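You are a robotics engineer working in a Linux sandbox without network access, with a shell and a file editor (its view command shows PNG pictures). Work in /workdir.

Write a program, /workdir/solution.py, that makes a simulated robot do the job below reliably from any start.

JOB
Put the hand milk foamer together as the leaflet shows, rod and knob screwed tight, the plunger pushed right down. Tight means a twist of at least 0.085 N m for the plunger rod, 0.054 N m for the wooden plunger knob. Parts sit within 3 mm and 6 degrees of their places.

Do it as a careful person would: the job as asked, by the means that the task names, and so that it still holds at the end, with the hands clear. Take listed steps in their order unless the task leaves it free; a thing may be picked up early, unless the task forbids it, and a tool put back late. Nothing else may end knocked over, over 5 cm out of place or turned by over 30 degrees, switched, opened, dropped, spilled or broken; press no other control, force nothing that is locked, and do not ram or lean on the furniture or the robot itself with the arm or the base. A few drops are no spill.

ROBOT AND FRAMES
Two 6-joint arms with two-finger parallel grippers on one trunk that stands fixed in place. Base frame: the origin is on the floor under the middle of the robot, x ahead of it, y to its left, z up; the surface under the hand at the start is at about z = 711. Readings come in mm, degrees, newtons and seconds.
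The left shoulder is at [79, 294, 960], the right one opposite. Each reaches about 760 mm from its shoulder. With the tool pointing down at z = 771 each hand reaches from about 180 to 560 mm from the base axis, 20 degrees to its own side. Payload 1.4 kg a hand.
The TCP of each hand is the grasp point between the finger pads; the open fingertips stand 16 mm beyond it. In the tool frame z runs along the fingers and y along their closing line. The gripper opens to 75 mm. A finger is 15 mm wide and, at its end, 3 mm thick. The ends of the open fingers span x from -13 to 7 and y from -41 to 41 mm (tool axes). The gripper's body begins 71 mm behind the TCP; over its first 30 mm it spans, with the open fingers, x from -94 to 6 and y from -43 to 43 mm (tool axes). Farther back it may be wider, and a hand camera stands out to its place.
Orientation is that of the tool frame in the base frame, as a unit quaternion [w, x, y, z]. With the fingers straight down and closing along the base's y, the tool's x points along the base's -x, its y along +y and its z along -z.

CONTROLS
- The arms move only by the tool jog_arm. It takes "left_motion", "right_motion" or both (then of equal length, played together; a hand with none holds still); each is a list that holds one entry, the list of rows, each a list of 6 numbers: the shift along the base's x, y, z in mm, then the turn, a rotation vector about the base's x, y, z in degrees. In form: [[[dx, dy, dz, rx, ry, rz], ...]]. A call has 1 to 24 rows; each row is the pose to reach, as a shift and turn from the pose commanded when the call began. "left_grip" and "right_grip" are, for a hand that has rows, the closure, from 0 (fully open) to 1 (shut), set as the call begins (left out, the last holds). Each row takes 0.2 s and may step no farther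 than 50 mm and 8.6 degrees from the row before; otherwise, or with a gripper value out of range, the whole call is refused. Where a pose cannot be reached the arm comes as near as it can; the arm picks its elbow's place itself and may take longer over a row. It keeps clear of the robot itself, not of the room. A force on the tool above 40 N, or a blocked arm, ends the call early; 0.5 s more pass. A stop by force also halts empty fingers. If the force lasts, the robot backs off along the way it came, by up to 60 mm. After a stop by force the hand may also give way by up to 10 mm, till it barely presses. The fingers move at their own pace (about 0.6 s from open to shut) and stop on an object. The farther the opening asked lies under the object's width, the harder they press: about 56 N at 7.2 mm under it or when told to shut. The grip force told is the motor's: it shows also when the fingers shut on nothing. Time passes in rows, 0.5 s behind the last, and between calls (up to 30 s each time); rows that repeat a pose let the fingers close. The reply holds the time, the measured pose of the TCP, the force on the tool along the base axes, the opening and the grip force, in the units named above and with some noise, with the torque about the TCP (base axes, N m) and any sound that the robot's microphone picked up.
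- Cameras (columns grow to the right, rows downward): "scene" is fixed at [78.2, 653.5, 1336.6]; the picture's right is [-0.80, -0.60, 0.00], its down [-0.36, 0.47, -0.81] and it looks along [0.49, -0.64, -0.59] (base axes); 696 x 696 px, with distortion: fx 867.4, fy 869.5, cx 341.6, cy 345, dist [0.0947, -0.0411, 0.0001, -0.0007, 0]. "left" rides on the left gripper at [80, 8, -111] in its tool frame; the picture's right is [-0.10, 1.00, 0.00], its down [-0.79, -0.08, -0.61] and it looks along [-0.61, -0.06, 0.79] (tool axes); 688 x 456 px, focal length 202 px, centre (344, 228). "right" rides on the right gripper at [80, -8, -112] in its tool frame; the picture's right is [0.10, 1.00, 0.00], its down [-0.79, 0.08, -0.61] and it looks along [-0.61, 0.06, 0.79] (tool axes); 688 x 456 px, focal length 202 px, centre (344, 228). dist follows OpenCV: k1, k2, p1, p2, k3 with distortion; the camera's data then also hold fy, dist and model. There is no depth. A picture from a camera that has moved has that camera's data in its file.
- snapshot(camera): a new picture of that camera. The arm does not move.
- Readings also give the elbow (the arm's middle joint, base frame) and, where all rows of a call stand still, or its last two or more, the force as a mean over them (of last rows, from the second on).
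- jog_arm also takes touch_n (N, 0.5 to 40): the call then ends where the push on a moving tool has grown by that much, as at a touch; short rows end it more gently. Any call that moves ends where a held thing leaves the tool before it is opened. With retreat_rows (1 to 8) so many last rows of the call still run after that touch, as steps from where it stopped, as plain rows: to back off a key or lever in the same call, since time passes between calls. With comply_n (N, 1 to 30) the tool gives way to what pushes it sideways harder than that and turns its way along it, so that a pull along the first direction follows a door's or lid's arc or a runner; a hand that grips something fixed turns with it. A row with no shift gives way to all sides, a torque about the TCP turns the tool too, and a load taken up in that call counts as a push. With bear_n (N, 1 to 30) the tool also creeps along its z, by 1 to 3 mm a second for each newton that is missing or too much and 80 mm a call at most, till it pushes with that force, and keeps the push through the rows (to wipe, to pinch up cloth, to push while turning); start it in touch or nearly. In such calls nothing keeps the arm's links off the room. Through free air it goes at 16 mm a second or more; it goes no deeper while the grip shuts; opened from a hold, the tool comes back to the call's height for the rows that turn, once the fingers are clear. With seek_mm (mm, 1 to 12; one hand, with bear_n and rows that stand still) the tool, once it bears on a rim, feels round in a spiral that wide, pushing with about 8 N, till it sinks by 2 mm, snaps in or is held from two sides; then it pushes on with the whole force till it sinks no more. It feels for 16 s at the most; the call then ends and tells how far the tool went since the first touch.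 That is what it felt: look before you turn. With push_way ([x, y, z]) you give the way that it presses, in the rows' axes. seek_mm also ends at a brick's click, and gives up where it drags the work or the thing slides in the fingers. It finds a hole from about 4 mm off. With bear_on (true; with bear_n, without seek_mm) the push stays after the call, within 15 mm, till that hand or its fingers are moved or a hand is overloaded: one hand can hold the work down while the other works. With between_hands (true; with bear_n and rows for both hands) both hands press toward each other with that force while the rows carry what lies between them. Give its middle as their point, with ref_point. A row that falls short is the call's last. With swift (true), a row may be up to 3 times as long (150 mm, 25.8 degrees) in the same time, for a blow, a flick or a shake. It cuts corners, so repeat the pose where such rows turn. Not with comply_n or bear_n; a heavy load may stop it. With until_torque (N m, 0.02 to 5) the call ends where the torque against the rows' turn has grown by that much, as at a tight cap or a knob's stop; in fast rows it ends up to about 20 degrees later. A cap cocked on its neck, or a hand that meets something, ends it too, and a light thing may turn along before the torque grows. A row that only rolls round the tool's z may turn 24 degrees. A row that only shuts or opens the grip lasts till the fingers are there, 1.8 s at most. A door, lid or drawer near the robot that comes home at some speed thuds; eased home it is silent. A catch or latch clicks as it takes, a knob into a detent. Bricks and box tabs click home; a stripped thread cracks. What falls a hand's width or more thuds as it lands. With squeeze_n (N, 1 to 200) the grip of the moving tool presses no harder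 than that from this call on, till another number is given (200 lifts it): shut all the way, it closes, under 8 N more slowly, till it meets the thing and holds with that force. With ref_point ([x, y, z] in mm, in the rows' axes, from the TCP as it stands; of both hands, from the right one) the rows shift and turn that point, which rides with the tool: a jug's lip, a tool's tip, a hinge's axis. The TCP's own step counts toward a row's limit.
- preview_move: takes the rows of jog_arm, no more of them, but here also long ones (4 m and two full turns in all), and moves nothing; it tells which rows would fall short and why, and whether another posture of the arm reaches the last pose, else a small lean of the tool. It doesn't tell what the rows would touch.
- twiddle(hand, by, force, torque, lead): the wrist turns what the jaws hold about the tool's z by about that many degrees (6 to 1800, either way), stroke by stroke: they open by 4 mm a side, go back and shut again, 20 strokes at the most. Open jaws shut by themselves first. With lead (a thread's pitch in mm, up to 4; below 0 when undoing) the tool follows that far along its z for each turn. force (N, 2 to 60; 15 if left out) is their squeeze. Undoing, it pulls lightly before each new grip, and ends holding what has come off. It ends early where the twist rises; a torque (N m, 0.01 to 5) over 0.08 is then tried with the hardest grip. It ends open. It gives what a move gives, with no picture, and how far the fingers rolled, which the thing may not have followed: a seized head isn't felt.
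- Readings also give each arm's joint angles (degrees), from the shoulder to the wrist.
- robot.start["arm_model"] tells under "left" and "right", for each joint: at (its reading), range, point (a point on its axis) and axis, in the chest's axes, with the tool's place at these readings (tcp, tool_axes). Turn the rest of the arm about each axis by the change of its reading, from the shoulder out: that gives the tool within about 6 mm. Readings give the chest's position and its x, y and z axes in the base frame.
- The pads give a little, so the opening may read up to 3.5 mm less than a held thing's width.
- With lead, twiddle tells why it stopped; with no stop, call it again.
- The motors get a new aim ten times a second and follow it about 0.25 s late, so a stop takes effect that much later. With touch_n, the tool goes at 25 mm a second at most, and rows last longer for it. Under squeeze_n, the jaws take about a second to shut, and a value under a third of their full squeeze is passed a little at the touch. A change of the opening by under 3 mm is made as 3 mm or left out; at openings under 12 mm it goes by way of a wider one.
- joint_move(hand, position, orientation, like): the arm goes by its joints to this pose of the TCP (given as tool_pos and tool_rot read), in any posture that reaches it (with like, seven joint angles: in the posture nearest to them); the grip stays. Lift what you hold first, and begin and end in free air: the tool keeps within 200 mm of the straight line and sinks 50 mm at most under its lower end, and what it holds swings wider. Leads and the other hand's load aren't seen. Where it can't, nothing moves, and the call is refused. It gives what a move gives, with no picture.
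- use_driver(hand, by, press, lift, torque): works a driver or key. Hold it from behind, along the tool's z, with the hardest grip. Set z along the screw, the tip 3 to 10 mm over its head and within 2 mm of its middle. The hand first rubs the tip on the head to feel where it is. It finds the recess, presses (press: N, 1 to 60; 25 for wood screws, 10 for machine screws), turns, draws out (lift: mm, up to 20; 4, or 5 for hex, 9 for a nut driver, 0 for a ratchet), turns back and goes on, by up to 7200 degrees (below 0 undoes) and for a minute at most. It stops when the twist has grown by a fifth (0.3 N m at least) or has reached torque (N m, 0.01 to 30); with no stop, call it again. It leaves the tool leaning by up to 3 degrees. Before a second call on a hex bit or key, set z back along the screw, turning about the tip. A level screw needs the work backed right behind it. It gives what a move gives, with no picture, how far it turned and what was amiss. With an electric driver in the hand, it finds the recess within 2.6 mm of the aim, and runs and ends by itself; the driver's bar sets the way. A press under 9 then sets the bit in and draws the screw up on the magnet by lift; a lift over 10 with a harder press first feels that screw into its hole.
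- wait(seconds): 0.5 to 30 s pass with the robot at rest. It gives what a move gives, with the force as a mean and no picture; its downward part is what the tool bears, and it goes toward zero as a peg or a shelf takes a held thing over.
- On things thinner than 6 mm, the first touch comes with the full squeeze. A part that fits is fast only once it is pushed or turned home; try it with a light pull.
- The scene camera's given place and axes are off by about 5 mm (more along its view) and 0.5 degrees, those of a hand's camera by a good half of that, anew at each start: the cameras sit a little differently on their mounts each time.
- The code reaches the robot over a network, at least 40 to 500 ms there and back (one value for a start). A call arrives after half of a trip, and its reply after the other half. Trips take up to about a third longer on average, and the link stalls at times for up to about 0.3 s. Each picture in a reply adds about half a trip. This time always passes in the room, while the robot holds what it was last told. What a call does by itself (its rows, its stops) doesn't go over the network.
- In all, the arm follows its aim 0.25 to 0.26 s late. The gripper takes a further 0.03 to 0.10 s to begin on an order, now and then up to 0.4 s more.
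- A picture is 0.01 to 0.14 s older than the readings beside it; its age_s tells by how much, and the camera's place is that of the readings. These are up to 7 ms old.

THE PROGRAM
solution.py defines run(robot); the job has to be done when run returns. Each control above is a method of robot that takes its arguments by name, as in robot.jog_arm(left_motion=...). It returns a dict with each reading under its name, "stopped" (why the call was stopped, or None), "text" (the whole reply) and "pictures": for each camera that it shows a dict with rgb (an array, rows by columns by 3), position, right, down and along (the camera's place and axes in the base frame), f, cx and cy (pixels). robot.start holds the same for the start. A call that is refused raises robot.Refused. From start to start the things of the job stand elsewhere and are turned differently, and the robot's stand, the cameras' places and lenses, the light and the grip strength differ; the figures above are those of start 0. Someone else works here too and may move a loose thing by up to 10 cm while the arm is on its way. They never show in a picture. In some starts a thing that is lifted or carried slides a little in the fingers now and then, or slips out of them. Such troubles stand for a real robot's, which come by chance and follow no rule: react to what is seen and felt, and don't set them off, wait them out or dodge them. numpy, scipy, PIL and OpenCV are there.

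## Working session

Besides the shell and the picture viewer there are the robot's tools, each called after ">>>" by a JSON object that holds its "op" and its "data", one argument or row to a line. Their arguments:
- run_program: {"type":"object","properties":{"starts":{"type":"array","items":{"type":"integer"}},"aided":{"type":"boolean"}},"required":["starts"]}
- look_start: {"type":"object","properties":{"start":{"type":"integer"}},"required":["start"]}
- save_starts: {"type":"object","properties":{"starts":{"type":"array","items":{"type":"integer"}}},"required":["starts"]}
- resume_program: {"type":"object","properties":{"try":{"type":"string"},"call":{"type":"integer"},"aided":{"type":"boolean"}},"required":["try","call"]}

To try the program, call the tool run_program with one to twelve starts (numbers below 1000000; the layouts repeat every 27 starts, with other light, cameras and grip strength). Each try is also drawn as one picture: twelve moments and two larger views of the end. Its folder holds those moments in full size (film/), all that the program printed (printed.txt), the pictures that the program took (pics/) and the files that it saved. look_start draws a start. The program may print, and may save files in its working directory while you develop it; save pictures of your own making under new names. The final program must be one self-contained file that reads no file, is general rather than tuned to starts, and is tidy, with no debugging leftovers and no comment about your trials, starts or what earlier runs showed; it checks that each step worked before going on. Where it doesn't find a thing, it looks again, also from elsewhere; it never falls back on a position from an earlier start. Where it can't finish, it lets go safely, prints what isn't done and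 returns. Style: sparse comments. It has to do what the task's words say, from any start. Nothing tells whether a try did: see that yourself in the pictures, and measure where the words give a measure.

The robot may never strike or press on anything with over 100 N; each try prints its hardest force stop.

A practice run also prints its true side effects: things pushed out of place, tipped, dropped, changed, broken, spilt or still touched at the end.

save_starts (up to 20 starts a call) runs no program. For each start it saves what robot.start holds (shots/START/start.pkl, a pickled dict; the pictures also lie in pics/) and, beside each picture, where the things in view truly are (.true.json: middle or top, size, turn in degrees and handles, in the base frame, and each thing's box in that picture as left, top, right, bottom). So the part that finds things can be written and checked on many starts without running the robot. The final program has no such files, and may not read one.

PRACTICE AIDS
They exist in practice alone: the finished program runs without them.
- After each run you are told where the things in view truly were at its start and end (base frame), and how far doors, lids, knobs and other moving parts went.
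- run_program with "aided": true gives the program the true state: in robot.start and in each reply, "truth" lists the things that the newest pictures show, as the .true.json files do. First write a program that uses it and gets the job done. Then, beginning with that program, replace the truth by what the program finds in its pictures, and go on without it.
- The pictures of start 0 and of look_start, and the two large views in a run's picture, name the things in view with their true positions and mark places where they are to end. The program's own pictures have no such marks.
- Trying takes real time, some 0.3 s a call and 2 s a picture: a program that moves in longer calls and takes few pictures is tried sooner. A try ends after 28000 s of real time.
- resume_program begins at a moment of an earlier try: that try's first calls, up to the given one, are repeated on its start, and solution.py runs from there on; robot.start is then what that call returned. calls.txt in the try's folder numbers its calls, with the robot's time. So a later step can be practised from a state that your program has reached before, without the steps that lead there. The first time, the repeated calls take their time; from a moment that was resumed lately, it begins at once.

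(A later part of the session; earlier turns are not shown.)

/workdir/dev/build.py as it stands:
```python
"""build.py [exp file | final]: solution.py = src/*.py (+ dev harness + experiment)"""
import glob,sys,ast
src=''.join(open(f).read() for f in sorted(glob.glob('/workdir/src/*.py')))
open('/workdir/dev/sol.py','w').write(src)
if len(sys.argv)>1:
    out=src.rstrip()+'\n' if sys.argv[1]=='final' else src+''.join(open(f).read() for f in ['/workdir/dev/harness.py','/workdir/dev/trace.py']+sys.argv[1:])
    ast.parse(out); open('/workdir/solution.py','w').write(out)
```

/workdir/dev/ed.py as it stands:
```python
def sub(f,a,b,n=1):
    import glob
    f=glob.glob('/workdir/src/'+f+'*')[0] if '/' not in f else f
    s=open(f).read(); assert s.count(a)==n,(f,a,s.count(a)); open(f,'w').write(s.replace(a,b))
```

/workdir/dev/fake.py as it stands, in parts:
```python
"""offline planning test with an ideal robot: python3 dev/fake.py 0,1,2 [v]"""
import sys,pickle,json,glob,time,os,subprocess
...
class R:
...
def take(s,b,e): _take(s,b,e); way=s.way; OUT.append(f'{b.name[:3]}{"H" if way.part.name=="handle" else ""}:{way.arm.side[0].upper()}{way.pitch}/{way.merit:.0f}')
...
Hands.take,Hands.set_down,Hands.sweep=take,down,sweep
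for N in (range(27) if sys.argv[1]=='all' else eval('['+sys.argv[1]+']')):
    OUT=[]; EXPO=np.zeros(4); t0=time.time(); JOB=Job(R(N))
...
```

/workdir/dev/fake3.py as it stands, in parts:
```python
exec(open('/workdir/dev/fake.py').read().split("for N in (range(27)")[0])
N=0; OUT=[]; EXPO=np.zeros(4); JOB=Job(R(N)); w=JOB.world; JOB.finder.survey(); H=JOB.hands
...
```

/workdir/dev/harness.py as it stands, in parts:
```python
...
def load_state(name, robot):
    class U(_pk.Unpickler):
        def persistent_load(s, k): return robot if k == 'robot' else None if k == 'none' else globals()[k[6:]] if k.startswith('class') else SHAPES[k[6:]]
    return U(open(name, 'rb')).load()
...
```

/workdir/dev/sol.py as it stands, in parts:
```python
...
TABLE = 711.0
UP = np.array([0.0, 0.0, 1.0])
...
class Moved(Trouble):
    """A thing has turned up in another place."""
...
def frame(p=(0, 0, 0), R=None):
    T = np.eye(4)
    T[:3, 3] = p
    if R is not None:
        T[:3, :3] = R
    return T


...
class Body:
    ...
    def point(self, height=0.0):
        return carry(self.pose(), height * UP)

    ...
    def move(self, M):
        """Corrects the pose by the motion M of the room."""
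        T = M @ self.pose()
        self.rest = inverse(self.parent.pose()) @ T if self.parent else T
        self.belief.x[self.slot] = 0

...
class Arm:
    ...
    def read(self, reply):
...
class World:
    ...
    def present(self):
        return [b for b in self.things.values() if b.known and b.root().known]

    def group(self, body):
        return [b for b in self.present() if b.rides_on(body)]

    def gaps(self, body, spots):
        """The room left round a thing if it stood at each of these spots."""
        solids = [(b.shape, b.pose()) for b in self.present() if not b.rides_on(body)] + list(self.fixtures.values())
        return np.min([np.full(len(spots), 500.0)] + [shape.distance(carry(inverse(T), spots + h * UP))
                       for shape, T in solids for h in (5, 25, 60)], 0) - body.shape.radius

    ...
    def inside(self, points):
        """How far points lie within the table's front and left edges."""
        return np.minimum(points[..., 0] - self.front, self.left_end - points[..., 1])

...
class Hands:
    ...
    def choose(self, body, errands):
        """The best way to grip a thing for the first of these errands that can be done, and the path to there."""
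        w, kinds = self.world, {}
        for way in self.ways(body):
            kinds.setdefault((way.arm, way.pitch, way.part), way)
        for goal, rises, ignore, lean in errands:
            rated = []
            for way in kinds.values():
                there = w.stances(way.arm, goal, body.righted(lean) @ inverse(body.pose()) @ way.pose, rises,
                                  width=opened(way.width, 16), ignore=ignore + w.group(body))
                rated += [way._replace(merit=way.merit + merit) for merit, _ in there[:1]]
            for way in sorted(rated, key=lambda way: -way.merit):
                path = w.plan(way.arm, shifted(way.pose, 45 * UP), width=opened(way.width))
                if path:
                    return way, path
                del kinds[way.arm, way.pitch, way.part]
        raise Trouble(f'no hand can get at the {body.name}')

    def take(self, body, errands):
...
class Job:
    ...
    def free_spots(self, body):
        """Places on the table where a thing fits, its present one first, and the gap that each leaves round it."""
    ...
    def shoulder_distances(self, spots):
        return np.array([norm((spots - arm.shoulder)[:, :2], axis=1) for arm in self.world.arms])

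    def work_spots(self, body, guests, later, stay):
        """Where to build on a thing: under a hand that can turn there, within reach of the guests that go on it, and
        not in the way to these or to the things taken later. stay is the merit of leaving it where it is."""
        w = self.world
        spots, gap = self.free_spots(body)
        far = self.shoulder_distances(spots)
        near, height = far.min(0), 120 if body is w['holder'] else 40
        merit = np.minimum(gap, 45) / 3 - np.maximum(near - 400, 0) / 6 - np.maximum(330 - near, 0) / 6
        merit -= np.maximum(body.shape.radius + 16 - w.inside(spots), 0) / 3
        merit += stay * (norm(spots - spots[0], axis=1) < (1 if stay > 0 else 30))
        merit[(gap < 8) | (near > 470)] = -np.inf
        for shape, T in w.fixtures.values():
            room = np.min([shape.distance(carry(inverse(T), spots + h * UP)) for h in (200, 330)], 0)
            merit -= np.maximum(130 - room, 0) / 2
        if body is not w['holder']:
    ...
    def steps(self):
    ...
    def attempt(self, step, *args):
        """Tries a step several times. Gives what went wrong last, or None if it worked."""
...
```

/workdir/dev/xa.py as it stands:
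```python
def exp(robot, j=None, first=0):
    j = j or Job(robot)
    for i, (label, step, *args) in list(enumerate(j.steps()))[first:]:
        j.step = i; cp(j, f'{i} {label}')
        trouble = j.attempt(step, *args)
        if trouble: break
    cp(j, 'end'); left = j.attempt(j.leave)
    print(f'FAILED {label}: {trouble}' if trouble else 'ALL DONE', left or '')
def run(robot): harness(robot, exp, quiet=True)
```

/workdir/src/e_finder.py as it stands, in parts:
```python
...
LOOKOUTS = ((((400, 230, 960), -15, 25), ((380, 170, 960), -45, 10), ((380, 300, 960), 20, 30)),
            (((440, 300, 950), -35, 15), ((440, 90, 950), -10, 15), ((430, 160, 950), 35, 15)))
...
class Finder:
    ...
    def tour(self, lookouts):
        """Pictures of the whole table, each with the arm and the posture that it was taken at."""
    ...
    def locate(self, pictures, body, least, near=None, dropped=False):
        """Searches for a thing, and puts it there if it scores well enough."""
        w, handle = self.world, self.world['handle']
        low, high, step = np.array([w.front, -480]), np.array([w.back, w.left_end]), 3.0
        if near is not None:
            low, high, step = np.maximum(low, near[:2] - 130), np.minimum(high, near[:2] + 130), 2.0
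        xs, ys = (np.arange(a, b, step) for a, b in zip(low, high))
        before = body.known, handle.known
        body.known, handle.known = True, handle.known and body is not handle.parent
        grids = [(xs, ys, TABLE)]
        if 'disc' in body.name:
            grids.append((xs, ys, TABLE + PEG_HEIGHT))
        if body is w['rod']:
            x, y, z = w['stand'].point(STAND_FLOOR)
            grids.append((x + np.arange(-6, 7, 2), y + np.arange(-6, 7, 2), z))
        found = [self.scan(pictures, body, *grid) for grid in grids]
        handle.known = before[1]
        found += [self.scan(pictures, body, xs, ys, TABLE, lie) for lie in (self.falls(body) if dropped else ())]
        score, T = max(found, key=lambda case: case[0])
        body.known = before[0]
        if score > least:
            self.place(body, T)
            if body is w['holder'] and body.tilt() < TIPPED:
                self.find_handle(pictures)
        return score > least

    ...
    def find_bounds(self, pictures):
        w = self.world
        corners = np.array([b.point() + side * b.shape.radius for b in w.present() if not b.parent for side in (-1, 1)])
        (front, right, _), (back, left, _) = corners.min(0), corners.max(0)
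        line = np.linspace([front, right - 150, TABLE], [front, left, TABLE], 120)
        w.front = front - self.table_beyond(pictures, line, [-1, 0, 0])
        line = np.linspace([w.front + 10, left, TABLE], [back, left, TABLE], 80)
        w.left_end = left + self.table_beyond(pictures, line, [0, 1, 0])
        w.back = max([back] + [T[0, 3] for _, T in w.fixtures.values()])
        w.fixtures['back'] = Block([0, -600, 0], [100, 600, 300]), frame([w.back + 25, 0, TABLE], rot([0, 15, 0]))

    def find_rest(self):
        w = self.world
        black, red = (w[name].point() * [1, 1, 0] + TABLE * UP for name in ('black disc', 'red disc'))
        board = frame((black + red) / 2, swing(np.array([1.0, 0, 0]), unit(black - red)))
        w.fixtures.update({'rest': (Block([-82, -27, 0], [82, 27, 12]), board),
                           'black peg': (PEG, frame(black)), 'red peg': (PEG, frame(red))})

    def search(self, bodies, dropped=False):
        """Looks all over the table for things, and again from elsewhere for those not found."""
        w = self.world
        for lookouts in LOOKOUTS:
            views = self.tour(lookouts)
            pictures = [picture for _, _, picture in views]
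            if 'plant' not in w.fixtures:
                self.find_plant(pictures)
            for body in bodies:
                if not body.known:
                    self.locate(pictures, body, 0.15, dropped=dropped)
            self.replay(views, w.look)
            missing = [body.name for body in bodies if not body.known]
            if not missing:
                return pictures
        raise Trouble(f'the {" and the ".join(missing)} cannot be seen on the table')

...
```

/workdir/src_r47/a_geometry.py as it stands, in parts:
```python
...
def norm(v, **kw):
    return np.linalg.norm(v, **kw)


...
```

```bash
cd /workdir; python3 - <<'E'
exec(open('dev/ed.py').read())
sub('e_', """        handle.known = before[1]
""", """        handle.known = before[1]
        if dropped and body is w['rod']:
            # Upright lines are common in a room, and a dropped rod seldom stays on its foot.
            found[0] = 0.75 * found[0][0], found[0][1]
""")
sub('e_', """        w = self.world
        for lookouts in LOOKOUTS:
            views = self.tour(lookouts)
            pictures = [picture for _, _, picture in views]
""", """        w, pictures = self.world, []
        for lookouts, least in zip(LOOKOUTS, (0.24 if dropped else 0.15, 0.15)):
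            views = self.tour(lookouts)
            pictures += [picture for _, _, picture in views]
""")
sub('e_', "self.locate(pictures, body, 0.15, dropped=dropped)", "self.locate(pictures, body, least, dropped=dropped)")
sub('g_', """        spots, gap = self.free_spots(body)
        merit = np.minimum(gap, 50) - self.shoulder_distances(spots).max(0) / 2
        return""", """        \"\"\"Other places for a thing, where either hand can take it up again.\"\"\"
        spots, gap = self.free_spots(body)
        far = self.shoulder_distances(spots).max(0)
        merit = np.minimum(gap, 50) - far / 2 - np.maximum(far - 600, 0) / 2 - 40 * (norm(spots - spots[0], axis=1) < 30)
        return""")
E
awk 'length>120' src/*.py; grep -h "LOCATE" runs/04[1-6]*/trace.txt | head -40; cat src/a_geometry.py | sed -n 190,366p
```

```text
        merit = np.minimum(gap, 50) - far / 2 - np.maximum(far - 600, 0) / 2 - 40 * (norm(spots - spots[0], axis=1) < 30)
[279] LOCATE spacer False 6 (444,-427,724) s42 m83 @(445,-426,725)
[170] LOCATE beaker True 6 (544,159,741) t90 s40 m- @(554,215,706)t90
[170] LOCATE holder True 6 (517,87,711) t0 s41 m- @(518,87,711)
[170] LOCATE rod True 6 (443,-402,719) t92 s33 m- @(500,-365,704)t92
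[170] LOCATE knob True 6 (470,-4,718) t60 s57 m- @(464,-1,705)t60
[170] LOCATE spacer True 6 (526,-142,720) t90 s38 m- @(528,-147,707)t90
[313] LOCATE rod True 6 (435,-72,719) t93 s43 m87 @(454,-301,704)t92
[181] LOCATE holder True 6 (515,171,732) t38 s41 m- @(513,198,685)t38
[181] LOCATE rod True 6 (546,-435,719) t92 s56 m- @(525,-370,705)t92
[181] LOCATE beaker True 6 (546,246,741) t90 s56 m- @(556,305,706)t90
[181] LOCATE spacer True 6 (534,-111,711) t0 s49 m- @(537,-108,711)
[183] LOCATE holder True 6 (494,-69,732) t38 s48 m- @(494,-92,685)t38
[183] LOCATE rod True 6 (477,-411,719) t92 s48 m- @(427,-387,706)t92
[183] LOCATE beaker True 6 (434,43,741) t90 s42 m- @(479,82,710)t90
[183] LOCATE knob True 6 (547,-398,718) t60 s53 m- @(537,-402,706)t90
[170] LOCATE spacer True 6 (527,-142,720) t90 s38 m- @(528,-147,707)t90
[170] LOCATE rod True 6 (443,-402,719) t92 s33 m- @(500,-365,704)t92
[170] LOCATE beaker True 6 (544,162,741) t90 s40 m- @(554,215,706)t90
[170] LOCATE knob True 6 (467,-14,724) t90 s57 m- @(464,-1,705)t60
[170] LOCATE holder True 6 (517,87,711) t0 s41 m- @(518,87,711)
                before, after = (m[0] * ahead + m[1] * (eye[2] - z) > 0 for m in (self.normal[i - 1], n))
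                convex = self.side[i - 1, 0] * e[1] > self.side[i - 1, 1] * e[0]
                rows.append(points[(before != after) & convex | before & after & self.crease[i]])
            count = int(norm(e) / step)
            if n[0] > 1e-3 and count and abs(r * n[0] - n[1] * (eye[2] - z)) < n[0] * far:
                half = np.arccos((r * n[0] - n[1] * (eye[2] - z)) / (n[0] * far))
                p = [r, z] + (np.arange(count)[:, None] + 0.5) / count * e
                for az in (toward + half, toward - half):
                    lift = np.array([[np.cos(az), np.sin(az), 0], [0, 0, 1]])
                    rows.append(np.c_[p @ lift, np.tile(unit(e) @ lift, (count, 1)), np.full(count, i + 0.5)])
        rows = np.vstack(rows)
        rows = rows[~self.hides(rows[:, :3], eye)]
        return np.vstack([rows] + [circle(r, z, -1 - i)[0] for i, (r, z) in enumerate(self.rings)])


class Block:
    """A box that is kept clear of."""

    def __init__(self, low, high):
        self.low, self.high = np.array(low, float), np.array(high, float)

    def distance(self, X):
        d = np.maximum(self.low - X, X - self.high)
        return norm(np.maximum(d, 0), axis=1) + np.minimum(d.max(1), 0)

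    def skin(self):
        return [box_points(*zip(self.low, self.high))]


DISC = (3.25, 0), (26, 0), (26, 5), (22, 5), (21.99, 4, 1), (7.01, 4, 1), (7, 5), (3.25, 5, 1)
SHAPES = {
    'holder': Lathe((0, 0), (33.75, 0), (33.75, 40), (31.7, 40, 1), (31.7, 5), (0, 5), copper=(1, 3)),
    'handle': Lathe((0, 22), (8.3, 22), (8.3, 95), (0, 95), wood=(1,)),
    'lid': Lathe((3.3, 0), (26, 0), (26, 7.7), (30.3, 7.7), (30.3, 10.7), (11, 14.8), (11, 26), (3.3, 26, 1),
                 copper=(4, 5, 6)),
    'stand': Lathe((0, 0), (22.7, 0), (22.7, 22), (8, 22), (8, 6), (0, 6), black=(1, 2)),
    'rod': Lathe((0, 0), (7, 0), (7, 27.5), (3.1, 30.7), (3.1, 123.3), (2.45, 123.31), (2.45, 133), (0, 133)),
    'red disc': Lathe(*DISC, red=(1, 2), grey=(4,)),
    'black disc': Lathe(*DISC, black=(1, 2), grey=(4,)),
    'spacer': Lathe((3.3, 0), (8.9, 0), (8.9, 10), (3.3, 10, 1), blue=(1, 2)),
    'knob': Lathe((0, 0), (7.65, 0), (13.35, 9.1), (13.35, 17.8), (9.8, 22.7), (0, 25), wood=(2, 3, 4)),
    'plate': Lathe((0, 0), (26, 0), (26, 8.7, 1), (3, 8.7), (3, 37), (0, 37), grey=(1, 2)),
    'beaker': Lathe((0, 0), (30, 0), (30, 115, 1), (0, 115), rings=((30, 50.2), (30, 65.3)), clear=True, glass=(1,)),
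}
HANDLE_OUT = 60.0


# ---------------------------------------------------------------- what is known, and how well

class Belief:
    """One Kalman filter over the errors of both arms and the poses of all things."""

    def __init__(self):
        self.x, self.P = np.zeros(0), np.zeros((0, 0))

    def add(self, sd):
        slot = slice(len(self.x), len(self.x) + len(sd))
        self.x, self.P = np.pad(self.x, (0, len(sd))), np.pad(self.P, (0, len(sd)))
        self.P[slot, slot] = np.diag(np.square(sd))
        return slot

    def fade(self, slot, keep, sd):
        keep = np.broadcast_to(keep, len(sd))
        self.x[slot] *= keep
        self.P[slot] *= keep[:, None]
        self.P[:, slot] *= keep
        self.P[slot, slot] += np.diag(np.square(sd))

    def update(self, J, H, g, narrow=True):
        """Takes in the cost (e H e) / 2 - g e of e = J dx."""
        PJ = self.P @ J.T
        gain = PJ @ np.linalg.inv(np.eye(len(J)) + H @ J @ PJ)
        self.x += gain @ g
        if narrow:
            self.P -= gain @ H @ PJ.T
            self.P = (self.P + self.P.T) / 2


class Body:
    """A thing whose pose is kept relative to its parent: the room (None), a hand or another thing."""

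    def __init__(self, belief, name, shape=None):
        self.belief, self.name, self.shape = belief, name, shape
        self.slot = belief.add(np.zeros(6))
        self.parent, self.rest, self.known = None, np.eye(4), False
        self.play, self.match, self.score, self.repeats = np.zeros(6), None, None, 0

    def local(self):
        x = self.belief.x[self.slot]
        return frame(self.rest[:3, 3] + x[:3], rot(x[3:]) @ self.rest[:3, :3])

    def pose(self):
        return self.parent.pose() @ self.local() if self.parent else self.local()

    def point(self, height=0.0):
        return carry(self.pose(), height * UP)

    def tilt(self):
        return norm(rotvec(swing(UP, self.pose()[:3, 2])))

    def resting(self, R):
        """Its pose with the axes R on the table, relative to the point under its middle."""
        rise = np.max(self.shape.corner @ [norm(R[:2, 2]), -R[2, 2]])
        return frame([*-R[:2, 2] * self.shape.height / 2, rise], R)

    def righted(self, lean):
        """Its resting pose with its tilt cut down to lean."""
        R = self.pose()[:3, :3]
        return self.resting(rot(unit(np.cross(R[:, 2], UP)) * (self.tilt() - lean)) @ R)

    def own_map(self, at):
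        return twist_map(self.parent.pose()[:3, :3] if self.parent else np.eye(3), self.point(), at)

    def jacobian(self, at):
        J = self.parent.jacobian(at) if self.parent else np.zeros((6, len(self.belief.x)))
        J[:, self.slot] += self.own_map(at)
        return J

    def rides_on(self, other):
        return self is other or self.parent is other or isinstance(self.parent, Body) and self.parent.rides_on(other)

    def root(self):
        return self.parent.root() if isinstance(self.parent, Body) else self

    def put(self, parent, T, sd):
        self.parent, self.rest, self.known, self.play = parent, T, True, np.array(sd, float)
        self.belief.fade(self.slot, 0.0, sd)

    def hand_to(self, parent):
        T, at = self.pose(), self.point()
        J = self.jacobian(at) - (parent.jacobian(at) if parent else 0)
        self.parent, self.rest = parent, inverse(parent.pose()) @ T if parent else T
        self.belief.x[self.slot] = 0
        J = np.linalg.solve(self.own_map(at), J)
        self.belief.P[self.slot] = J @ self.belief.P
        self.belief.P[:, self.slot] = self.belief.P @ J.T

    def loosen(self, sd, pivot=(0, 0, 0)):
        """Adds doubt, in the parent's axes, about a point of the thing."""
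        A = twist_map(np.eye(3), carry(self.local(), pivot), self.local()[:3, 3])
        self.belief.P[self.slot, self.slot] += A @ np.diag(np.square(sd)) @ A.T
        self.repeats = 0

    def jolt(self, amount):
        """It has been touched: it may have shifted on the table, and within the play of each seat under it."""
        if isinstance(self.parent, Body):
            self.belief.fade(self.slot, 0.8, 0.6 * self.play)
            self.parent.jolt(amount)
        else:
            self.loosen([amount, amount, 0, 0, 0, amount])

    def seen_from(self, other):
        return carry(inverse(other.pose()), self.point())

    def tie(self, other, play):
        """Takes in that it lies on the axis of another thing."""
        at = self.point()
        miss = other.point(self.seen_from(other)[2]) - at
        self.belief.update((self.jacobian(at) - other.jacobian(at))[:2], np.eye(2) / play ** 2, miss[:2] / play ** 2)

    def move(self, M):
        """Corrects the pose by the motion M of the room."""
        T = M @ self.pose()
        self.rest = inverse(self.parent.pose()) @ T if self.parent else T
        self.belief.x[self.slot] = 0

    def settle(self, sd, lean=0):
        """It now rests on the table with the tilt lean, near where it was."""
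        self.hand_to(None)
        T = self.righted(lean)
        self.rest = frame([*self.rest[:2, 3], TABLE + T[2, 3]], T[:3, :3])
        self.belief.fade(self.slot, np.array([1, 1, 0, 0, 0, 1.0]), [sd, sd, 0.1, 0.1, 0.1, sd])

    def doubt(self, other, height=0.0):
        """The covariance of the shift and turn relative to another thing or hand."""
        J = self.jacobian(self.point(height)) - other.jacobian(self.point(height))
        return J @ self.belief.P @ J.T
```

```bash
cd /workdir; python3 - <<'E'
exec(open('dev/ed.py').read())
sub('g_', """        merit = np.minimum(gap, 50) - far / 2 - np.maximum(far - 600, 0) / 2 - 40 * (norm(spots - spots[0], axis=1) < 30)
""", """        merit = np.minimum(gap, 50) - np.maximum(far / 2, far - 300) - 40 * (norm(spots - spots[0], axis=1) < 30)
""")
s=open('dev/fake.py').read()
head=s[:s.index("for N in (range(27)")]
open('dev/fakep.py','w').write(head+'''
import io,contextlib
_survey=Finder.survey
def survey2(s):
    w=s.world
    for a in w.arms:
        sl=a.joint_slot; w.belief.x[sl]+=RNG.normal(size=30)*np.sqrt(np.diag(w.belief.P)[sl])*.8
    os.environ['PX']=str(RNG.uniform(-22,8)); os.environ['PY']=str(RNG.uniform(-6,6))
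    _survey(s); d=RNG.normal(size=3)*[4,4,0]
    for b in w.present():
        if not b.parent: b.move(frame(d+RNG.normal(size=3)*[1.5,1.5,0]))
    w.front+=d[0]+RNG.uniform(-2,3); w.left_end+=d[1]+RNG.uniform(-6,2); s.find_rest()
Finder.survey=survey2
def take2(s,b,e):
    if b.name in MOVE and b.parent is None:
        MOVE.discard(b.name); w=s.world
        for _ in range(60):
            a=RNG.uniform(0,7); p=b.point()+RNG.uniform(40,100)*np.array([np.cos(a),np.sin(a),0])
            ok=all(w.gaps(b,(p+c.point()-b.point())[None]*[1,1,0]+TABLE*UP)[0]+b.shape.radius-c.shape.radius>14 for c in w.group(b))
            if ok and w.inside(p)>b.shape.radius+10 and JOB.shoulder_distances(p[None]).min()<max(600,JOB.shoulder_distances(b.point()[None]).min()):
                b.move(frame(p-b.point())); OUT.append('MOVED %s(%d,%d)'%(b.name[:3],*p[:2])); raise Moved('moved')
    take(s,b,e)
Hands.take=take2
for S in eval(sys.argv[1]):
    N=S%27; RNG=np.random.default_rng(S); MOVE=set(RNG.choice(['holder','beaker','plate','spacer','lid','knob'],2))
    OUT=[]; EXPO=np.zeros(4); t0=time.time(); JOB=Job(R(N)); buf=io.StringIO()
    with contextlib.redirect_stdout(buf):
        for label,f,*a in JOB.steps():
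            t=JOB.attempt(f,*a)
            if t:
                OUT.append(f'FAIL {label}: {t}'); break
        else: t=JOB.attempt(JOB.leave); t and OUT.append('FAIL leave '+t)
    print(S,N,' '.join(OUT),[l[9:] for l in buf.getvalue().split('\\n') if l and 'moved' not in l],f'[{time.time()-t0:.0f}s]',flush=True)
''')
E
cat > /tmp/a215b.py <<'E'
import sys; sys.argv=['x','0']
s=open('/workdir/dev/fake.py').read(); exec(s[:s.index("for N in (range(27)")])
JOB=load_state('/workdir/runs/048_start215/cp15.pkl',R(26)); OUT=[]; EXPO=np.zeros(4)
for a in JOB.world.arms: a.torque=np.array([0,0,.2])
for label,f,*a in JOB.steps()[1:]:
    t=JOB.attempt(f,*a)
    if t: print('FAIL',label,t); break
print(' '.join(OUT))
E
(python3 /tmp/a215b.py; python3 dev/fakep.py "range(100,110)") > /tmp/o1.txt 2>&1 & python3 dev/fakep.py "range(110,121)" > /tmp/o2.txt 2>&1; wait; cat /tmp/o1.txt /tmp/o2.txt
```

```text
Setback: the holder is still too far away
holH:L45/26 >(561,-25) holH:R30/34 >(481,-337) bea:L30/32 >(469,44) bea:R30/31 pla:R45/26 >(465,-251) bla:R45/20 spa:R45/28 red:R0/26 rod:R45/29 ~r210p0 ~r40p20 pla:R30/32 lid:L0/36 >(469,80) lid:R30/32 kno:R15/29 ~r170p15
100 19 holH:L45/30 >(426,256) bea:L30/32 bla:L30/26 EDGE-2 spa:L30/32 EDGE-2 red:R30/26 rod:R30/32 ~l210p0 ~l30p20 pla:L30/32 MOVED lid(526,215) lid:L15/33 MOVED kno(460,-224) kno:L45/24 ~l210p0 [] [30s]
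101 20 holH:R45/28 >(439,-313) MOVED bea(515,237) bea:L15/34 >(419,128) bea:R30/31 pla:R30/30 >(415,-425) bla:R0/26 spa:R30/31 red:R0/29 rod:R30/31 ~r210p0 ~r30p20 pla:R30/32 lid:R45/29 MOVED kno(512,-253) kno:R15/32 ~r210p0 [] [53s]
102 21 MOVED hol(515,-4) holH:R30/34 >(394,-426) bea:R45/29 MOVED pla(406,55) pla:L0/37 >(370,-4) bla:R0/30 spa:R0/35 red:R0/30 rod:R15/33 ~l210p0 ~l50p20 pla:R15/33 lid:R30/32 kno:R0/33 ~r210p0 [] [47s]
103 22 holH:R45/32 >(396,-427) MOVED bea(506,131) bea:R45/29 pla:R0/35 >(372,-269) bla:R0/31 MOVED spa(536,-135) spa:R30/28 red:R0/31 rod:R30/31 ~r210p0 ~r60p20 pla:R15/33 lid:R30/32 kno:R45/28 ~r210p0 [] [45s]
104 23 holH:R45/25 >(436,-293) bea:L30/32 >(424,-128) bea:R0/35 bla:L0/31 spa:L15/34 red:L15/27 rod:L30/31 ~l210p0 ~l60p20 pla:R45/28 MOVED lid(534,277) lid:L0/35 >(424,171) lid:R30/29 MOVED kno(423,-159) kno:R15/34 ~r210p0 [] [33s]
105 24 holH:R45/28 >(429,-390) MOVED bea(582,126) bea:L30/32 >(418,-44) bea:R15/34 pla:R15/31 >(422,-256) bla:R15/25 MOVED spa(587,55) spa:R45/28 red:R0/30 rod:R30/32 ~r210p0 ~r70p20 pla:R30/32 lid:R45/29 kno:R15/34 ~r210p0 [] [31s]
106 25 holH:R45/31 >(476,-319) bea:L45/29 >(465,97) bea:R30/32 pla:R45/29 >(469,-426) bla:R30/26 MOVED spa(568,128) spa:R45/24 red:R15/28 rod:R45/29 ~r210p0 ~NONE pla:R30/32 lid:L0/36 >(465,139) lid:R45/29 MOVED kno(575,-149) kno:R30/32 ~r210p0 [] [47s]
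107 26 MOVED hol(604,109) holH:R45/24 >(483,-329) bea:L30/32 >(471,45) bea:R30/31 pla:R45/21 >(475,-244) bla:R0/20 MOVED spa(591,116) spa:R45/17 red:R0/29 rod:R45/29 ~r210p0 ~r60p20 pla:R15/32 lid:L0/36 >(472,81) lid:R30/32 kno:R15/28 ~r210p0 [] [40s]
108 0 MOVED hol(574,123) hol:R45/5 >(439,-280) bea:L30/32 >(491,0) bea:R30/32 bla:L0/30 spa:L0/36 red:L15/29 rod:L45/29 ~l210p0 ~l210p20 pla:L15/34 >(415,147) pla:R45/29 lid:R30/31 MOVED kno(546,-109) kno:R30/31 ~r210p0 [] [39s]
109 1 holH:R45/32 >(478,-404) bea:L45/29 >(587,1) bea:R45/29 pla:R30/26 >(463,-276) bla:R30/21 MOVED spa(462,31) spa:R15/32 red:R0/24 rod:R45/29 ~r210p0 ~r70p20 pla:R30/32 lid:L15/34 >(467,6) lid:R15/34 kno:R15/34 ~r210p0 [] [31s]
110 2 holH:R30/32 >(445,-373) bea:L30/32 >(425,2) bea:R15/34 pla:R30/30 >(421,-257) bla:R0/29 MOVED spa(421,-90) spa:R0/32 red:R0/30 rod:R45/27 ~r210p0 ~r70p20 pla:R30/32 lid:R45/29 MOVED kno(460,-242) kno:R15/30 ~r210p0 [] [39s]
111 3 bea:L15/34 bla:R45/23 spa:L30/31 red:L30/26 rod:L30/32 ~l210p0 ~l40p20 pla:L30/32 lid:L15/32 kno:L30/32 ~l160p15 [] [23s]
112 4 MOVED hol(608,38) holH:R45/32 >(472,-392) MOVED bea(609,119) bea:L45/29 >(588,1) bea:R45/28 pla:R30/29 >(456,-259) bla:R15/24 spa:L15/34 >(450,0) spa:R15/33 red:R0/28 rod:R30/30 ~r210p0 ~r70p20 pla:R30/32 lid:R30/30 kno:R0/30 ~r210p0 [] [45s]
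113 5 MOVED hol(599,63) hol:R45/21 >(433,-365) MOVED bea(583,155) bea:L30/32 >(549,34) bea:R45/29 bla:L15/29 spa:L15/34 red:L30/26 rod:R45/29 ~l210p0 ~l50p20 pla:R45/29 lid:L0/37 >(421,135) lid:R30/32 kno:R15/34 ~r210p0 [] [42s]
114 6 MOVED hol(626,162) holH:L45/27 >(466,-88) bea:L30/32 bla:L0/28 spa:L0/35 red:L30/26 rod:L45/29 ~l210p0 ~l50p20 pla:L45/29 MOVED lid(475,275) lid:L45/29 kno:R30/30 ~r180p15 [] [31s]
115 7 hol:L45/19 >(473,-225) bea:L45/29 >(582,0) bea:R45/28 bla:L0/30 MOVED spa(579,129) spa:L30/32 red:L15/26 rod:L45/27 ~l210p0 ~l50p20 pla:R45/23 MOVED lid(524,287) lid:L45/29 >(582,0) lid:R45/29 kno:R15/34 ~r210p0 [] [31s]
116 8 holH:L0/37 >(439,221) MOVED bea(579,261) bea:L30/31 bla:R45/24 spa:L0/30 red:R45/23 rod:L30/32 ~l210p0 ~l40p20 pla:L15/32 lid:L0/29 kno:L30/32 ~l210p0 [] [34s]
117 9 MOVED hol(546,150) holH:R45/29 >(423,-427) bea:L30/32 >(419,8) bea:R15/33 pla:R30/32 >(431,-269) bla:R0/31 spa:R30/32 red:R0/30 rod:R45/29 ~r210p0 ~r50p20 pla:R15/32 lid:R45/24 MOVED kno(523,-303) kno:R15/34 ~r210p0 [] [41s]
118 10 holH:R45/31 >(381,-378) bea:L15/33 >(514,56) bea:R30/30 MOVED pla(450,152) pla:L45/28 >(381,-251) bla:R0/30 spa:R30/32 red:R0/31 rod:R30/32 ~r210p0 ~r60p20 pla:R15/33 lid:R45/28 MOVED kno(463,-223) kno:R15/33 ~r210p0 [] [46s]
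119 11 holH:L15/36 >(481,259) bea:L45/29 MOVED pla(599,218) pla:L30/31 >(465,369) bla:L15/28 spa:L0/37 red:L30/26 rod:L45/29 ~l210p0 ~l60p20 pla:L30/32 lid:L15/34 MOVED kno(540,-149) kno:L45/27 ~l210p0 [] [36s]
120 12 holH:L45/32 >(389,-254) MOVED bea(522,231) bea:L45/24 pla:R30/32 >(382,-408) bla:R15/29 spa:R15/34 red:R0/31 rod:R30/32 EDGE-25 ~r210p0 ~r170p20 pla:R15/32 lid:R45/26 MOVED kno(460,-133) kno:R0/31 ~r210p0 [] [57s]
```

```bash
cd /workdir; python3 - <<'E'
exec(open('dev/ed.py').read())
sub('f_', """                del kinds[way.arm, way.pitch, way.part]
""", """                del kinds[way.arm, way.pitch, way.part]
        body.known = body.parent is not None
""")
E
python3 dev/build.py dev/xa.py; cp -r src src_r49; (for i in $(seq 1 12); do sleep 240; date; top -bn1 | head -14 | tail -9; done > /tmp/top.txt 2>&1 &)
```

```text
(no output)
```

>>> {"op": "run_program", "data": {
  "starts": [216,217,218,219,220,221,222,223,242]
}}

```text
start 216: the program ran to its end; ended at 1282 s after 464 calls; force stops 0; side effects: hf plate on the floor; hf coarse on the floor; hf fine on the floor; hf spacer on the floor; hf rod on the floor; picture: runs/049_start216/film.png
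truly, at the start (base frame, mm): copper beaker holder middle [563.0, 164.0, 758.0], turned -8.0 degrees; foamer beaker middle [513.0, 299.0, 768.0], turned 4.0 degrees; plunger foot plate middle [420.0, 278.0, 729.0], turned 51.0 degrees; black mesh disc middle [422.0, 25.0, 735.0], turned -89.0 degrees; blue spacer middle [409.0, 109.0, 716.0], turned -12.0 degrees; red mesh disc middle [423.0, -67.0, 735.0], turned -89.0 degrees; copper foamer lid middle [520.0, 59.0, 724.0], turned -79.0 degrees; plunger rod middle [565.0, -12.0, 783.0], turned -90.0 degrees; wooden plunger knob middle [467.0, -151.0, 723.0], turned -9.0 degrees; disc rest middle [423.0, -21.0, 726.0], turned -89.0 degrees; rod stand middle [565.0, -12.0, 722.0], turned -90.0 degrees; leaflet middle [754.0, 138.0, 844.0], turned -90.0 degrees; pebble middle [588.0, -160.0, 797.0], turned -70.0 degrees; pebble middle [574.0, -142.0, 798.0], turned 42.0 degrees
truly, at the end (base frame, mm): copper beaker holder middle [476.0, 169.0, 758.0], turned -50.0 degrees; foamer beaker middle [464.0, 183.0, 774.0], turned -11.0 degrees; plunger foot plate middle [352.0, 152.0, 28.0], turned -143.0 degrees; red mesh disc middle [347.0, 158.0, 25.0], turned -138.0 degrees; copper foamer lid middle [520.0, 59.0, 724.0], turned -79.0 degrees; plunger rod middle [303.0, 210.0, 14.0], turned 27.0 degrees; wooden plunger knob middle [467.0, -151.0, 723.0], turned -9.0 degrees; pebble middle [588.0, -160.0, 797.0], turned -70.0 degrees; pebble middle [574.0, -142.0, 798.0], turned 42.0 degrees; pebble middle [610.0, -168.0, 797.0], turned -75.0 degrees; pebble middle [574.0, -119.0, 798.0], turned -61.0 degrees; bamboo plant middle [630.0, -137.0, 1018.0], turned -80.0 degrees; pebble middle [632.0, -160.0, 798.0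], turned -47.0 degrees; pebble middle [588.0, -100.0, 797.0], turned -4.0 degrees; disc rest middle [422.0, -21.0, 726.0], turned -89.0 degrees
FAILED the plunger in the beaker: the plate cannot be seen on the table
real 3334 sim 1281.5 calls 464

start 217: the program ran to its end; ended at 2554 s after 1394 calls; force stops 0; side effects: none; picture: runs/049_start217/film.png
truly, at the start (base frame, mm): copper beaker holder middle [614.0, 17.0, 758.0], turned 145.0 degrees; foamer beaker middle [614.0, 177.0, 768.0], turned -34.0 degrees; plunger foot plate middle [496.0, 32.0, 729.0], turned 47.0 degrees; black mesh disc middle [504.0, -105.0, 735.0], turned -95.0 degrees; blue spacer middle [483.0, 118.0, 716.0], turned -5.0 degrees; red mesh disc middle [495.0, -197.0, 735.0], turned -95.0 degrees; copper foamer lid middle [510.0, 221.0, 724.0], turned -148.0 degrees; plunger rod middle [618.0, -87.0, 783.0], turned -79.0 degrees; wooden plunger knob middle [512.0, -292.0, 723.0], turned -7.0 degrees
truly, at the end (base frame, mm): copper beaker holder middle [471.0, -379.0, 758.0], turned 94.0 degrees; foamer beaker middle [471.0, -397.0, 774.0], turned -132.0 degrees; black mesh disc middle [470.0, -397.0, 732.0], turned -67.0 degrees; red mesh disc middle [470.0, -397.0, 747.0], turned 88.0 degrees; copper foamer lid middle [470.0, -397.0, 836.0], turned 128.0 degrees; plunger rod middle [470.0, -397.0, 816.0], turned 61.0 degrees; wooden plunger knob middle [470.0, -397.0, 887.0], turned 69.0 degrees; disc rest middle [498.0, -152.0, 726.0], turned -96.0 degrees; pebble middle [624.0, -235.0, 798.0], turned 37.0 degrees; pebble middle [636.0, -255.0, 797.0], turned -74.0 degrees; pebble middle [626.0, -212.0, 798.0], turned -66.0 degrees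; pebble middle [657.0, -264.0, 797.0], turned -79.0 degrees; bamboo plant middle [680.0, -236.0, 1018.0], turned -85.0 degrees; pebble middle [641.0, -195.0, 797.0], turned -9.0 degrees; pebble middle [680.0, -259.0, 798.0], turned -52.0 degrees; pebble middle [664.0, -190.0, 798.0], turned -17.0 degrees
ALL DONE
real 4113 sim 2553.5 calls 1394

start 218: the program ran to its end; ended at 1339 s after 742 calls; force stops 0; side effects: none; picture: runs/049_start218/film.png
truly, at the start (base frame, mm): copper beaker holder middle [538.0, 85.0, 758.0], turned 172.0 degrees; foamer beaker middle [560.0, 194.0, 768.0], turned -95.0 degrees; plunger foot plate middle [433.0, 84.0, 729.0], turned -92.0 degrees; black mesh disc middle [475.0, -85.0, 735.0], turned -91.0 degrees; blue spacer middle [409.0, -133.0, 716.0], turned -97.0 degrees; red mesh disc middle [473.0, -177.0, 735.0], turned -91.0 degrees; copper foamer lid middle [443.0, 183.0, 724.0], turned -123.0 degrees; plunger rod middle [600.0, -99.0, 783.0], turned -113.0 degrees; wooden plunger knob middle [491.0, -269.0, 723.0], turned -62.0 degrees; disc rest middle [474.0, -131.0, 726.0], turned -91.0 degrees; pebble middle [588.0, -260.0, 797.0], turned -70.0 degrees; pebble middle [574.0, -242.0, 798.0], turned 42.0 degrees; pebble middle [610.0, -267.0, 797.0], turned -75.0 degrees; pebble middle [574.0, -218.0, 798.0], turned -61.0 degrees; bamboo plant middle [630.0, -237.0, 1018.0], turned -80.0 degrees; pebble middle [632.0, -260.0, 798.0], turned -47.0 degrees
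truly, at the end (base frame, mm): copper beaker holder middle [417.0, -337.0, 758.0], turned 119.0 degrees; foamer beaker middle [425.0, -352.0, 774.0], turned -173.0 degrees; red mesh disc middle [424.0, -353.0, 747.0], turned -70.0 degrees; copper foamer lid middle [425.0, -352.0, 836.0], turned 146.0 degrees; plunger rod middle [424.0, -353.0, 816.0], turned -29.0 degrees; wooden plunger knob middle [425.0, -353.0, 887.0], turned 62.0 degrees; pebble middle [574.0, -242.0, 798.0], turned 42.0 degrees; pebble middle [588.0, -260.0, 797.0], turned -70.0 degrees; pebble middle [574.0, -218.0, 798.0], turned -61.0 degrees; pebble middle [610.0, -267.0, 797.0], turned -75.0 degrees; bamboo plant middle [630.0, -237.0, 1018.0], turned -80.0 degrees; pebble middle [588.0, -200.0, 797.0], turned -4.0 degrees; disc rest middle [473.0, -130.0, 726.0], turned -91.0 degrees; pebble middle [632.0, -260.0, 798.0], turned -47.0 degrees; pebble middle [610.0, -192.0, 798.0], turned -12.0 degrees; pebble middle [646.0, -242.0, 798.0], turned 54.0 degrees
ALL DONE
real 1972 sim 1339.2 calls 742

start 219: the program ran to its end; ended at 1091 s after 470 calls; force stops 0; side effects: hf plate on the floor; hf coarse on the floor; hf fine on the floor; hf spacer on the floor; hf rod on the floor; picture: runs/049_start219/film.png
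truly, at the start (base frame, mm): copper beaker holder middle [519.0, 170.0, 758.0], turned 2.0 degrees; foamer beaker middle [549.0, 261.0, 768.0], turned -101.0 degrees; plunger foot plate middle [416.0, 205.0, 729.0], turned 17.0 degrees; black mesh disc middle [430.0, 84.0, 735.0], turned -91.0 degrees; blue spacer middle [518.0, 339.0, 716.0], turned -106.0 degrees; red mesh disc middle [429.0, -8.0, 735.0], turned -91.0 degrees; copper foamer lid middle [453.0, 300.0, 724.0], turned -82.0 degrees; plunger rod middle [553.0, 60.0, 783.0], turned -56.0 degrees; wooden plunger knob middle [440.0, -135.0, 723.0], turned -33.0 degrees; disc rest middle [429.0, 38.0, 726.0], turned -91.0 degrees; pebble middle [574.0, -69.0, 798.0], turned -61.0 degrees; pebble middle [574.0, -92.0, 798.0], turned 42.0 degrees; pebble middle [588.0, -50.0, 797.0], turned -4.0 degrees; pebble middle [588.0, -110.0, 797.0], turned -70.0 degrees; bamboo plant middle [630.0, -87.0, 1018.0], turned -80.0 degrees; rod stand middle [553.0, 60.0, 722.0], turned -56.0 degrees
truly, at the end (base frame, mm): copper beaker holder middle [515.0, 171.0, 758.0], turned 0.0 degrees; foamer beaker middle [496.0, 171.0, 774.0], turned -113.0 degrees; plunger foot plate middle [197.0, 879.0, 26.0], turned 73.0 degrees; black mesh disc middle [203.0, 876.0, 28.0], turned -110.0 degrees; red mesh disc middle [189.0, 882.0, 26.0], turned 107.0 degrees; copper foamer lid middle [453.0, 300.0, 724.0], turned -82.0 degrees; plunger rod middle [127.0, 909.0, 13.0], turned -136.0 degrees; wooden plunger knob middle [440.0, -135.0, 723.0], turned -33.0 degrees; pebble middle [588.0, -110.0, 797.0], turned -70.0 degrees; pebble middle [574.0, -92.0, 798.0], turned 42.0 degrees; pebble middle [610.0, -118.0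, 797.0], turned -75.0 degrees; disc rest middle [428.0, 38.0, 726.0], turned -91.0 degrees; pebble middle [574.0, -69.0, 798.0], turned -61.0 degrees
FAILED screwing the rod tight: the plate cannot be seen on the table
real 3236 sim 1090.9 calls 470

start 220: the program ran to its end; ended at 1549 s after 775 calls; force stops 0; side effects: none; picture: runs/049_start220/film.png
truly, at the start (base frame, mm): copper beaker holder middle [610.0, -7.0, 758.0], turned 123.0 degrees; foamer beaker middle [651.0, 181.0, 768.0], turned -67.0 degrees; plunger foot plate middle [492.0, 17.0, 729.0], turned -164.0 degrees; black mesh disc middle [479.0, -94.0, 735.0], turned -77.0 degrees; blue spacer middle [570.0, 171.0, 716.0], turned 10.0 degrees; red mesh disc middle [499.0, -184.0, 735.0], turned -77.0 degrees; copper foamer lid middle [465.0, 144.0, 724.0], turned -112.0 degrees; plunger rod middle [610.0, -111.0, 783.0], turned -88.0 degrees; wooden plunger knob middle [509.0, -274.0, 723.0], turned -167.0 degrees; disc rest middle [489.0, -139.0, 726.0], turned -77.0 degrees; pebble middle [624.0, -219.0, 798.0], turned -61.0 degrees; pebble middle [624.0, -242.0, 798.0], turned 42.0 degrees; pebble middle [638.0, -200.0, 797.0], turned -4.0 degrees; rod stand middle [610.0, -111.0, 722.0], turned -88.0 degrees; bamboo plant middle [680.0, -237.0, 1018.0], turned -80.0 degrees; pebble middle [638.0, -260.0, 797.0], turned -70.0 degrees
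truly, at the end (base frame, mm): copper beaker holder middle [480.0, -371.0, 758.0], turned 74.0 degrees; foamer beaker middle [474.0, -387.0, 774.0], turned -96.0 degrees; plunger foot plate middle [473.0, -388.0, 739.0], turned -110.0 degrees; black mesh disc middle [473.0, -388.0, 732.0], turned -166.0 degrees; blue spacer middle [473.0, -387.0, 740.0], turned 28.0 degrees; red mesh disc middle [473.0, -387.0, 747.0], turned -83.0 degrees; copper foamer lid middle [474.0, -388.0, 836.0], turned -162.0 degrees; plunger rod middle [473.0, -388.0, 816.0], turned -53.0 degrees; wooden plunger knob middle [473.0, -388.0, 887.0], turned -143.0 degrees; pebble middle [624.0, -242.0, 798.0], turned 42.0 degrees; disc rest middle [489.0, -139.0, 726.0], turned -78.0 degrees; pebble middle [638.0, -260.0, 797.0], turned -70.0 degrees; pebble middle [624.0, -219.0, 798.0], turned -61.0 degrees; pebble middle [660.0, -268.0, 797.0], turned -75.0 degrees; bamboo plant middle [680.0, -237.0, 1018.0], turned -80.0 degrees; pebble middle [638.0, -200.0, 797.0], turned -4.0 degrees
ALL DONE
real 2256 sim 1549.2 calls 775

start 221: the program ran to its end; ended at 1422 s after 685 calls; force stops 0; side effects: none; picture: runs/049_start221/film.png
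truly, at the start (base frame, mm): copper beaker holder middle [556.0, 39.0, 758.0], turned 90.0 degrees; foamer beaker middle [601.0, 218.0, 768.0], turned 103.0 degrees; plunger foot plate middle [447.0, 138.0, 729.0], turned 93.0 degrees; black mesh disc middle [445.0, 26.0, 735.0], turned -83.0 degrees; blue spacer middle [534.0, 124.0, 716.0], turned -84.0 degrees; red mesh disc middle [457.0, -65.0, 735.0], turned -83.0 degrees; copper foamer lid middle [477.0, 236.0, 724.0], turned 22.0 degrees; plunger rod middle [581.0, -60.0, 783.0], turned -89.0 degrees; wooden plunger knob middle [422.0, -247.0, 723.0], turned 105.0 degrees; disc rest middle [451.0, -19.0, 726.0], turned -83.0 degrees; bamboo plant middle [630.0, -187.0, 1018.0], turned -80.0 degrees; pebble middle [588.0, -210.0, 797.0], turned -70.0 degrees; rod stand middle [581.0, -60.0, 722.0], turned -89.0 degrees; pebble middle [610.0, -218.0, 797.0], turned -75.0 degrees; pebble middle [632.0, -150.0, 798.0], turned -73.0 degrees; pebble middle [646.0, -169.0, 797.0], turned 15.0 degrees
truly, at the end (base frame, mm): copper beaker holder middle [439.0, -347.0, 758.0], turned 51.0 degrees; foamer beaker middle [428.0, -360.0, 774.0], turned 44.0 degrees; red mesh disc middle [427.0, -360.0, 747.0], turned -30.0 degrees; copper foamer lid middle [428.0, -359.0, 836.0], turned -29.0 degrees; plunger rod middle [428.0, -359.0, 816.0], turned -100.0 degrees; wooden plunger knob middle [428.0, -359.0, 887.0], turned 93.0 degrees; pebble middle [574.0, -192.0, 798.0], turned 42.0 degrees; pebble middle [588.0, -210.0, 797.0], turned -70.0 degrees; pebble middle [574.0, -169.0, 798.0], turned -61.0 degrees; pebble middle [610.0, -218.0, 797.0], turned -75.0 degrees; bamboo plant middle [630.0, -187.0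, 1018.0], turned -80.0 degrees; pebble middle [588.0, -150.0, 797.0], turned -4.0 degrees; pebble middle [610.0, -143.0, 798.0], turned -12.0 degrees; pebble middle [646.0, -192.0, 798.0], turned 54.0 degrees; pebble middle [632.0, -150.0, 798.0], turned -73.0 degrees; pebble middle [646.0, -169.0, 797.0], turned 15.0 degrees
ALL DONE
real 1998 sim 1421.3 calls 685

start 222: the program ran to its end; ended at 1511 s after 788 calls; force stops 0; side effects: none; picture: runs/049_start222/film.png
truly, at the start (base frame, mm): copper beaker holder middle [602.0, 150.0, 758.0], turned -3.0 degrees; foamer beaker middle [617.0, 248.0, 768.0], turned 63.0 degrees; plunger foot plate middle [493.0, 240.0, 729.0], turned -19.0 degrees; black mesh disc middle [494.0, 83.0, 735.0], turned -91.0 degrees; blue spacer middle [507.0, 176.0, 716.0], turned -126.0 degrees; red mesh disc middle [492.0, -9.0, 735.0], turned -91.0 degrees; copper foamer lid middle [479.0, 364.0, 724.0], turned 165.0 degrees; plunger rod middle [604.0, 65.0, 783.0], turned -110.0 degrees; wooden plunger knob middle [497.0, -192.0, 723.0], turned -112.0 degrees; disc rest middle [493.0, 37.0, 726.0], turned -91.0 degrees; pebble middle [624.0, -69.0, 798.0], turned -61.0 degrees; pebble middle [624.0, -92.0, 798.0], turned 42.0 degrees; pebble middle [638.0, -50.0, 797.0], turned -4.0 degrees; pebble middle [638.0, -110.0, 797.0], turned -70.0 degrees; bamboo plant middle [680.0, -87.0, 1018.0], turned -80.0 degrees; pebble middle [660.0, -43.0, 798.0], turned -12.0 degrees
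truly, at the end (base frame, mm): copper beaker holder middle [479.0, -97.0, 758.0], turned -52.0 degrees; foamer beaker middle [467.0, -83.0, 774.0], turned 22.0 degrees; red mesh disc middle [467.0, -84.0, 747.0], turned -55.0 degrees; copper foamer lid middle [467.0, -84.0, 836.0], turned 101.0 degrees; plunger rod middle [467.0, -84.0, 816.0], turned -150.0 degrees; wooden plunger knob middle [467.0, -84.0, 887.0], turned -169.0 degrees
ALL DONE
real 2156 sim 1510.6 calls 788

start 223: the program ran to its end; ended at 1452 s after 785 calls; force stops 0; side effects: none; picture: runs/049_start223/film.png
truly, at the start (base frame, mm): copper beaker holder middle [617.0, 137.0, 758.0], turned -4.0 degrees; foamer beaker middle [582.0, 250.0, 768.0], turned -125.0 degrees; plunger foot plate middle [481.0, 191.0, 729.0], turned 85.0 degrees; black mesh disc middle [479.0, 84.0, 735.0], turned -87.0 degrees; blue spacer middle [559.0, 64.0, 716.0], turned 146.0 degrees; red mesh disc middle [484.0, -8.0, 735.0], turned -87.0 degrees; copper foamer lid middle [478.0, 325.0, 724.0], turned 115.0 degrees; plunger rod middle [661.0, 56.0, 783.0], turned -102.0 degrees; wooden plunger knob middle [509.0, -135.0, 723.0], turned -80.0 degrees; disc rest middle [481.0, 38.0, 726.0], turned -87.0 degrees; pebble middle [624.0, -68.0, 798.0], turned -61.0 degrees; pebble middle [624.0, -92.0, 798.0], turned 42.0 degrees; pebble middle [638.0, -50.0, 797.0], turned -4.0 degrees; pebble middle [638.0, -110.0, 797.0], turned -70.0 degrees; bamboo plant middle [680.0, -87.0, 1018.0], turned -80.0 degrees; pebble middle [660.0, -42.0, 798.0], turned -12.0 degrees
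truly, at the end (base frame, mm): copper beaker holder middle [488.0, -306.0, 758.0], turned -13.0 degrees; foamer beaker middle [470.0, -302.0, 774.0], turned -154.0 degrees; black mesh disc middle [469.0, -302.0, 732.0], turned 121.0 degrees; red mesh disc middle [469.0, -303.0, 747.0], turned 122.0 degrees; copper foamer lid middle [469.0, -302.0, 836.0], turned 52.0 degrees; plunger rod middle [469.0, -302.0, 816.0], turned 37.0 degrees; wooden plunger knob middle [469.0, -302.0, 887.0], turned -9.0 degrees
ALL DONE
real 2141 sim 1452.4 calls 785

start 242: the program ran to its end; ended at 1572 s after 882 calls; force stops 0; side effects: none; picture: runs/049_start242/film.png
truly, at the start (base frame, mm): copper beaker holder middle [633.0, 48.0, 758.0], turned -65.0 degrees; foamer beaker middle [576.0, 207.0, 768.0], turned -121.0 degrees; plunger foot plate middle [488.0, 117.0, 729.0], turned -111.0 degrees; black mesh disc middle [486.0, -31.0, 735.0], turned -90.0 degrees; blue spacer middle [537.0, 35.0, 716.0], turned 59.0 degrees; red mesh disc middle [486.0, -123.0, 735.0], turned -90.0 degrees; copper foamer lid middle [486.0, 251.0, 724.0], turned -2.0 degrees; plunger rod middle [613.0, -61.0, 783.0], turned -89.0 degrees; wooden plunger knob middle [496.0, -188.0, 723.0], turned -88.0 degrees; disc rest middle [486.0, -77.0, 726.0], turned -90.0 degrees; rod stand middle [613.0, -61.0, 722.0], turned -89.0 degrees; pebble middle [638.0, -210.0, 797.0], turned -70.0 degrees
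truly, at the end (base frame, mm): copper beaker holder middle [460.0, -344.0, 758.0], turned -114.0 degrees; foamer beaker middle [468.0, -328.0, 773.0], turned 176.0 degrees; plunger foot plate middle [469.0, -327.0, 739.0], turned 7.0 degrees; black mesh disc middle [469.0, -327.0, 732.0], turned -11.0 degrees; red mesh disc middle [469.0, -327.0, 747.0], turned -95.0 degrees; copper foamer lid middle [469.0, -327.0, 836.0], turned -76.0 degrees; plunger rod middle [469.0, -327.0, 816.0], turned -50.0 degrees; wooden plunger knob middle [469.0, -327.0, 887.0], turned 67.0 degrees; pebble middle [624.0, -192.0, 798.0], turned 42.0 degrees; pebble middle [638.0, -210.0, 797.0], turned -70.0 degrees; pebble middle [624.0, -168.0, 798.0], turned -61.0 degrees; pebble middle [660.0, -217.0, 797.0], turned -75.0 degrees; disc rest middle [485.0, -77.0, 726.0], turned -88.0 degrees; bamboo plant middle [680.0, -187.0, 1018.0], turned -80.0 degrees; pebble middle [638.0, -150.0, 797.0], turned -4.0 degrees
ALL DONE
real 2492 sim 1571.6 calls 882
```

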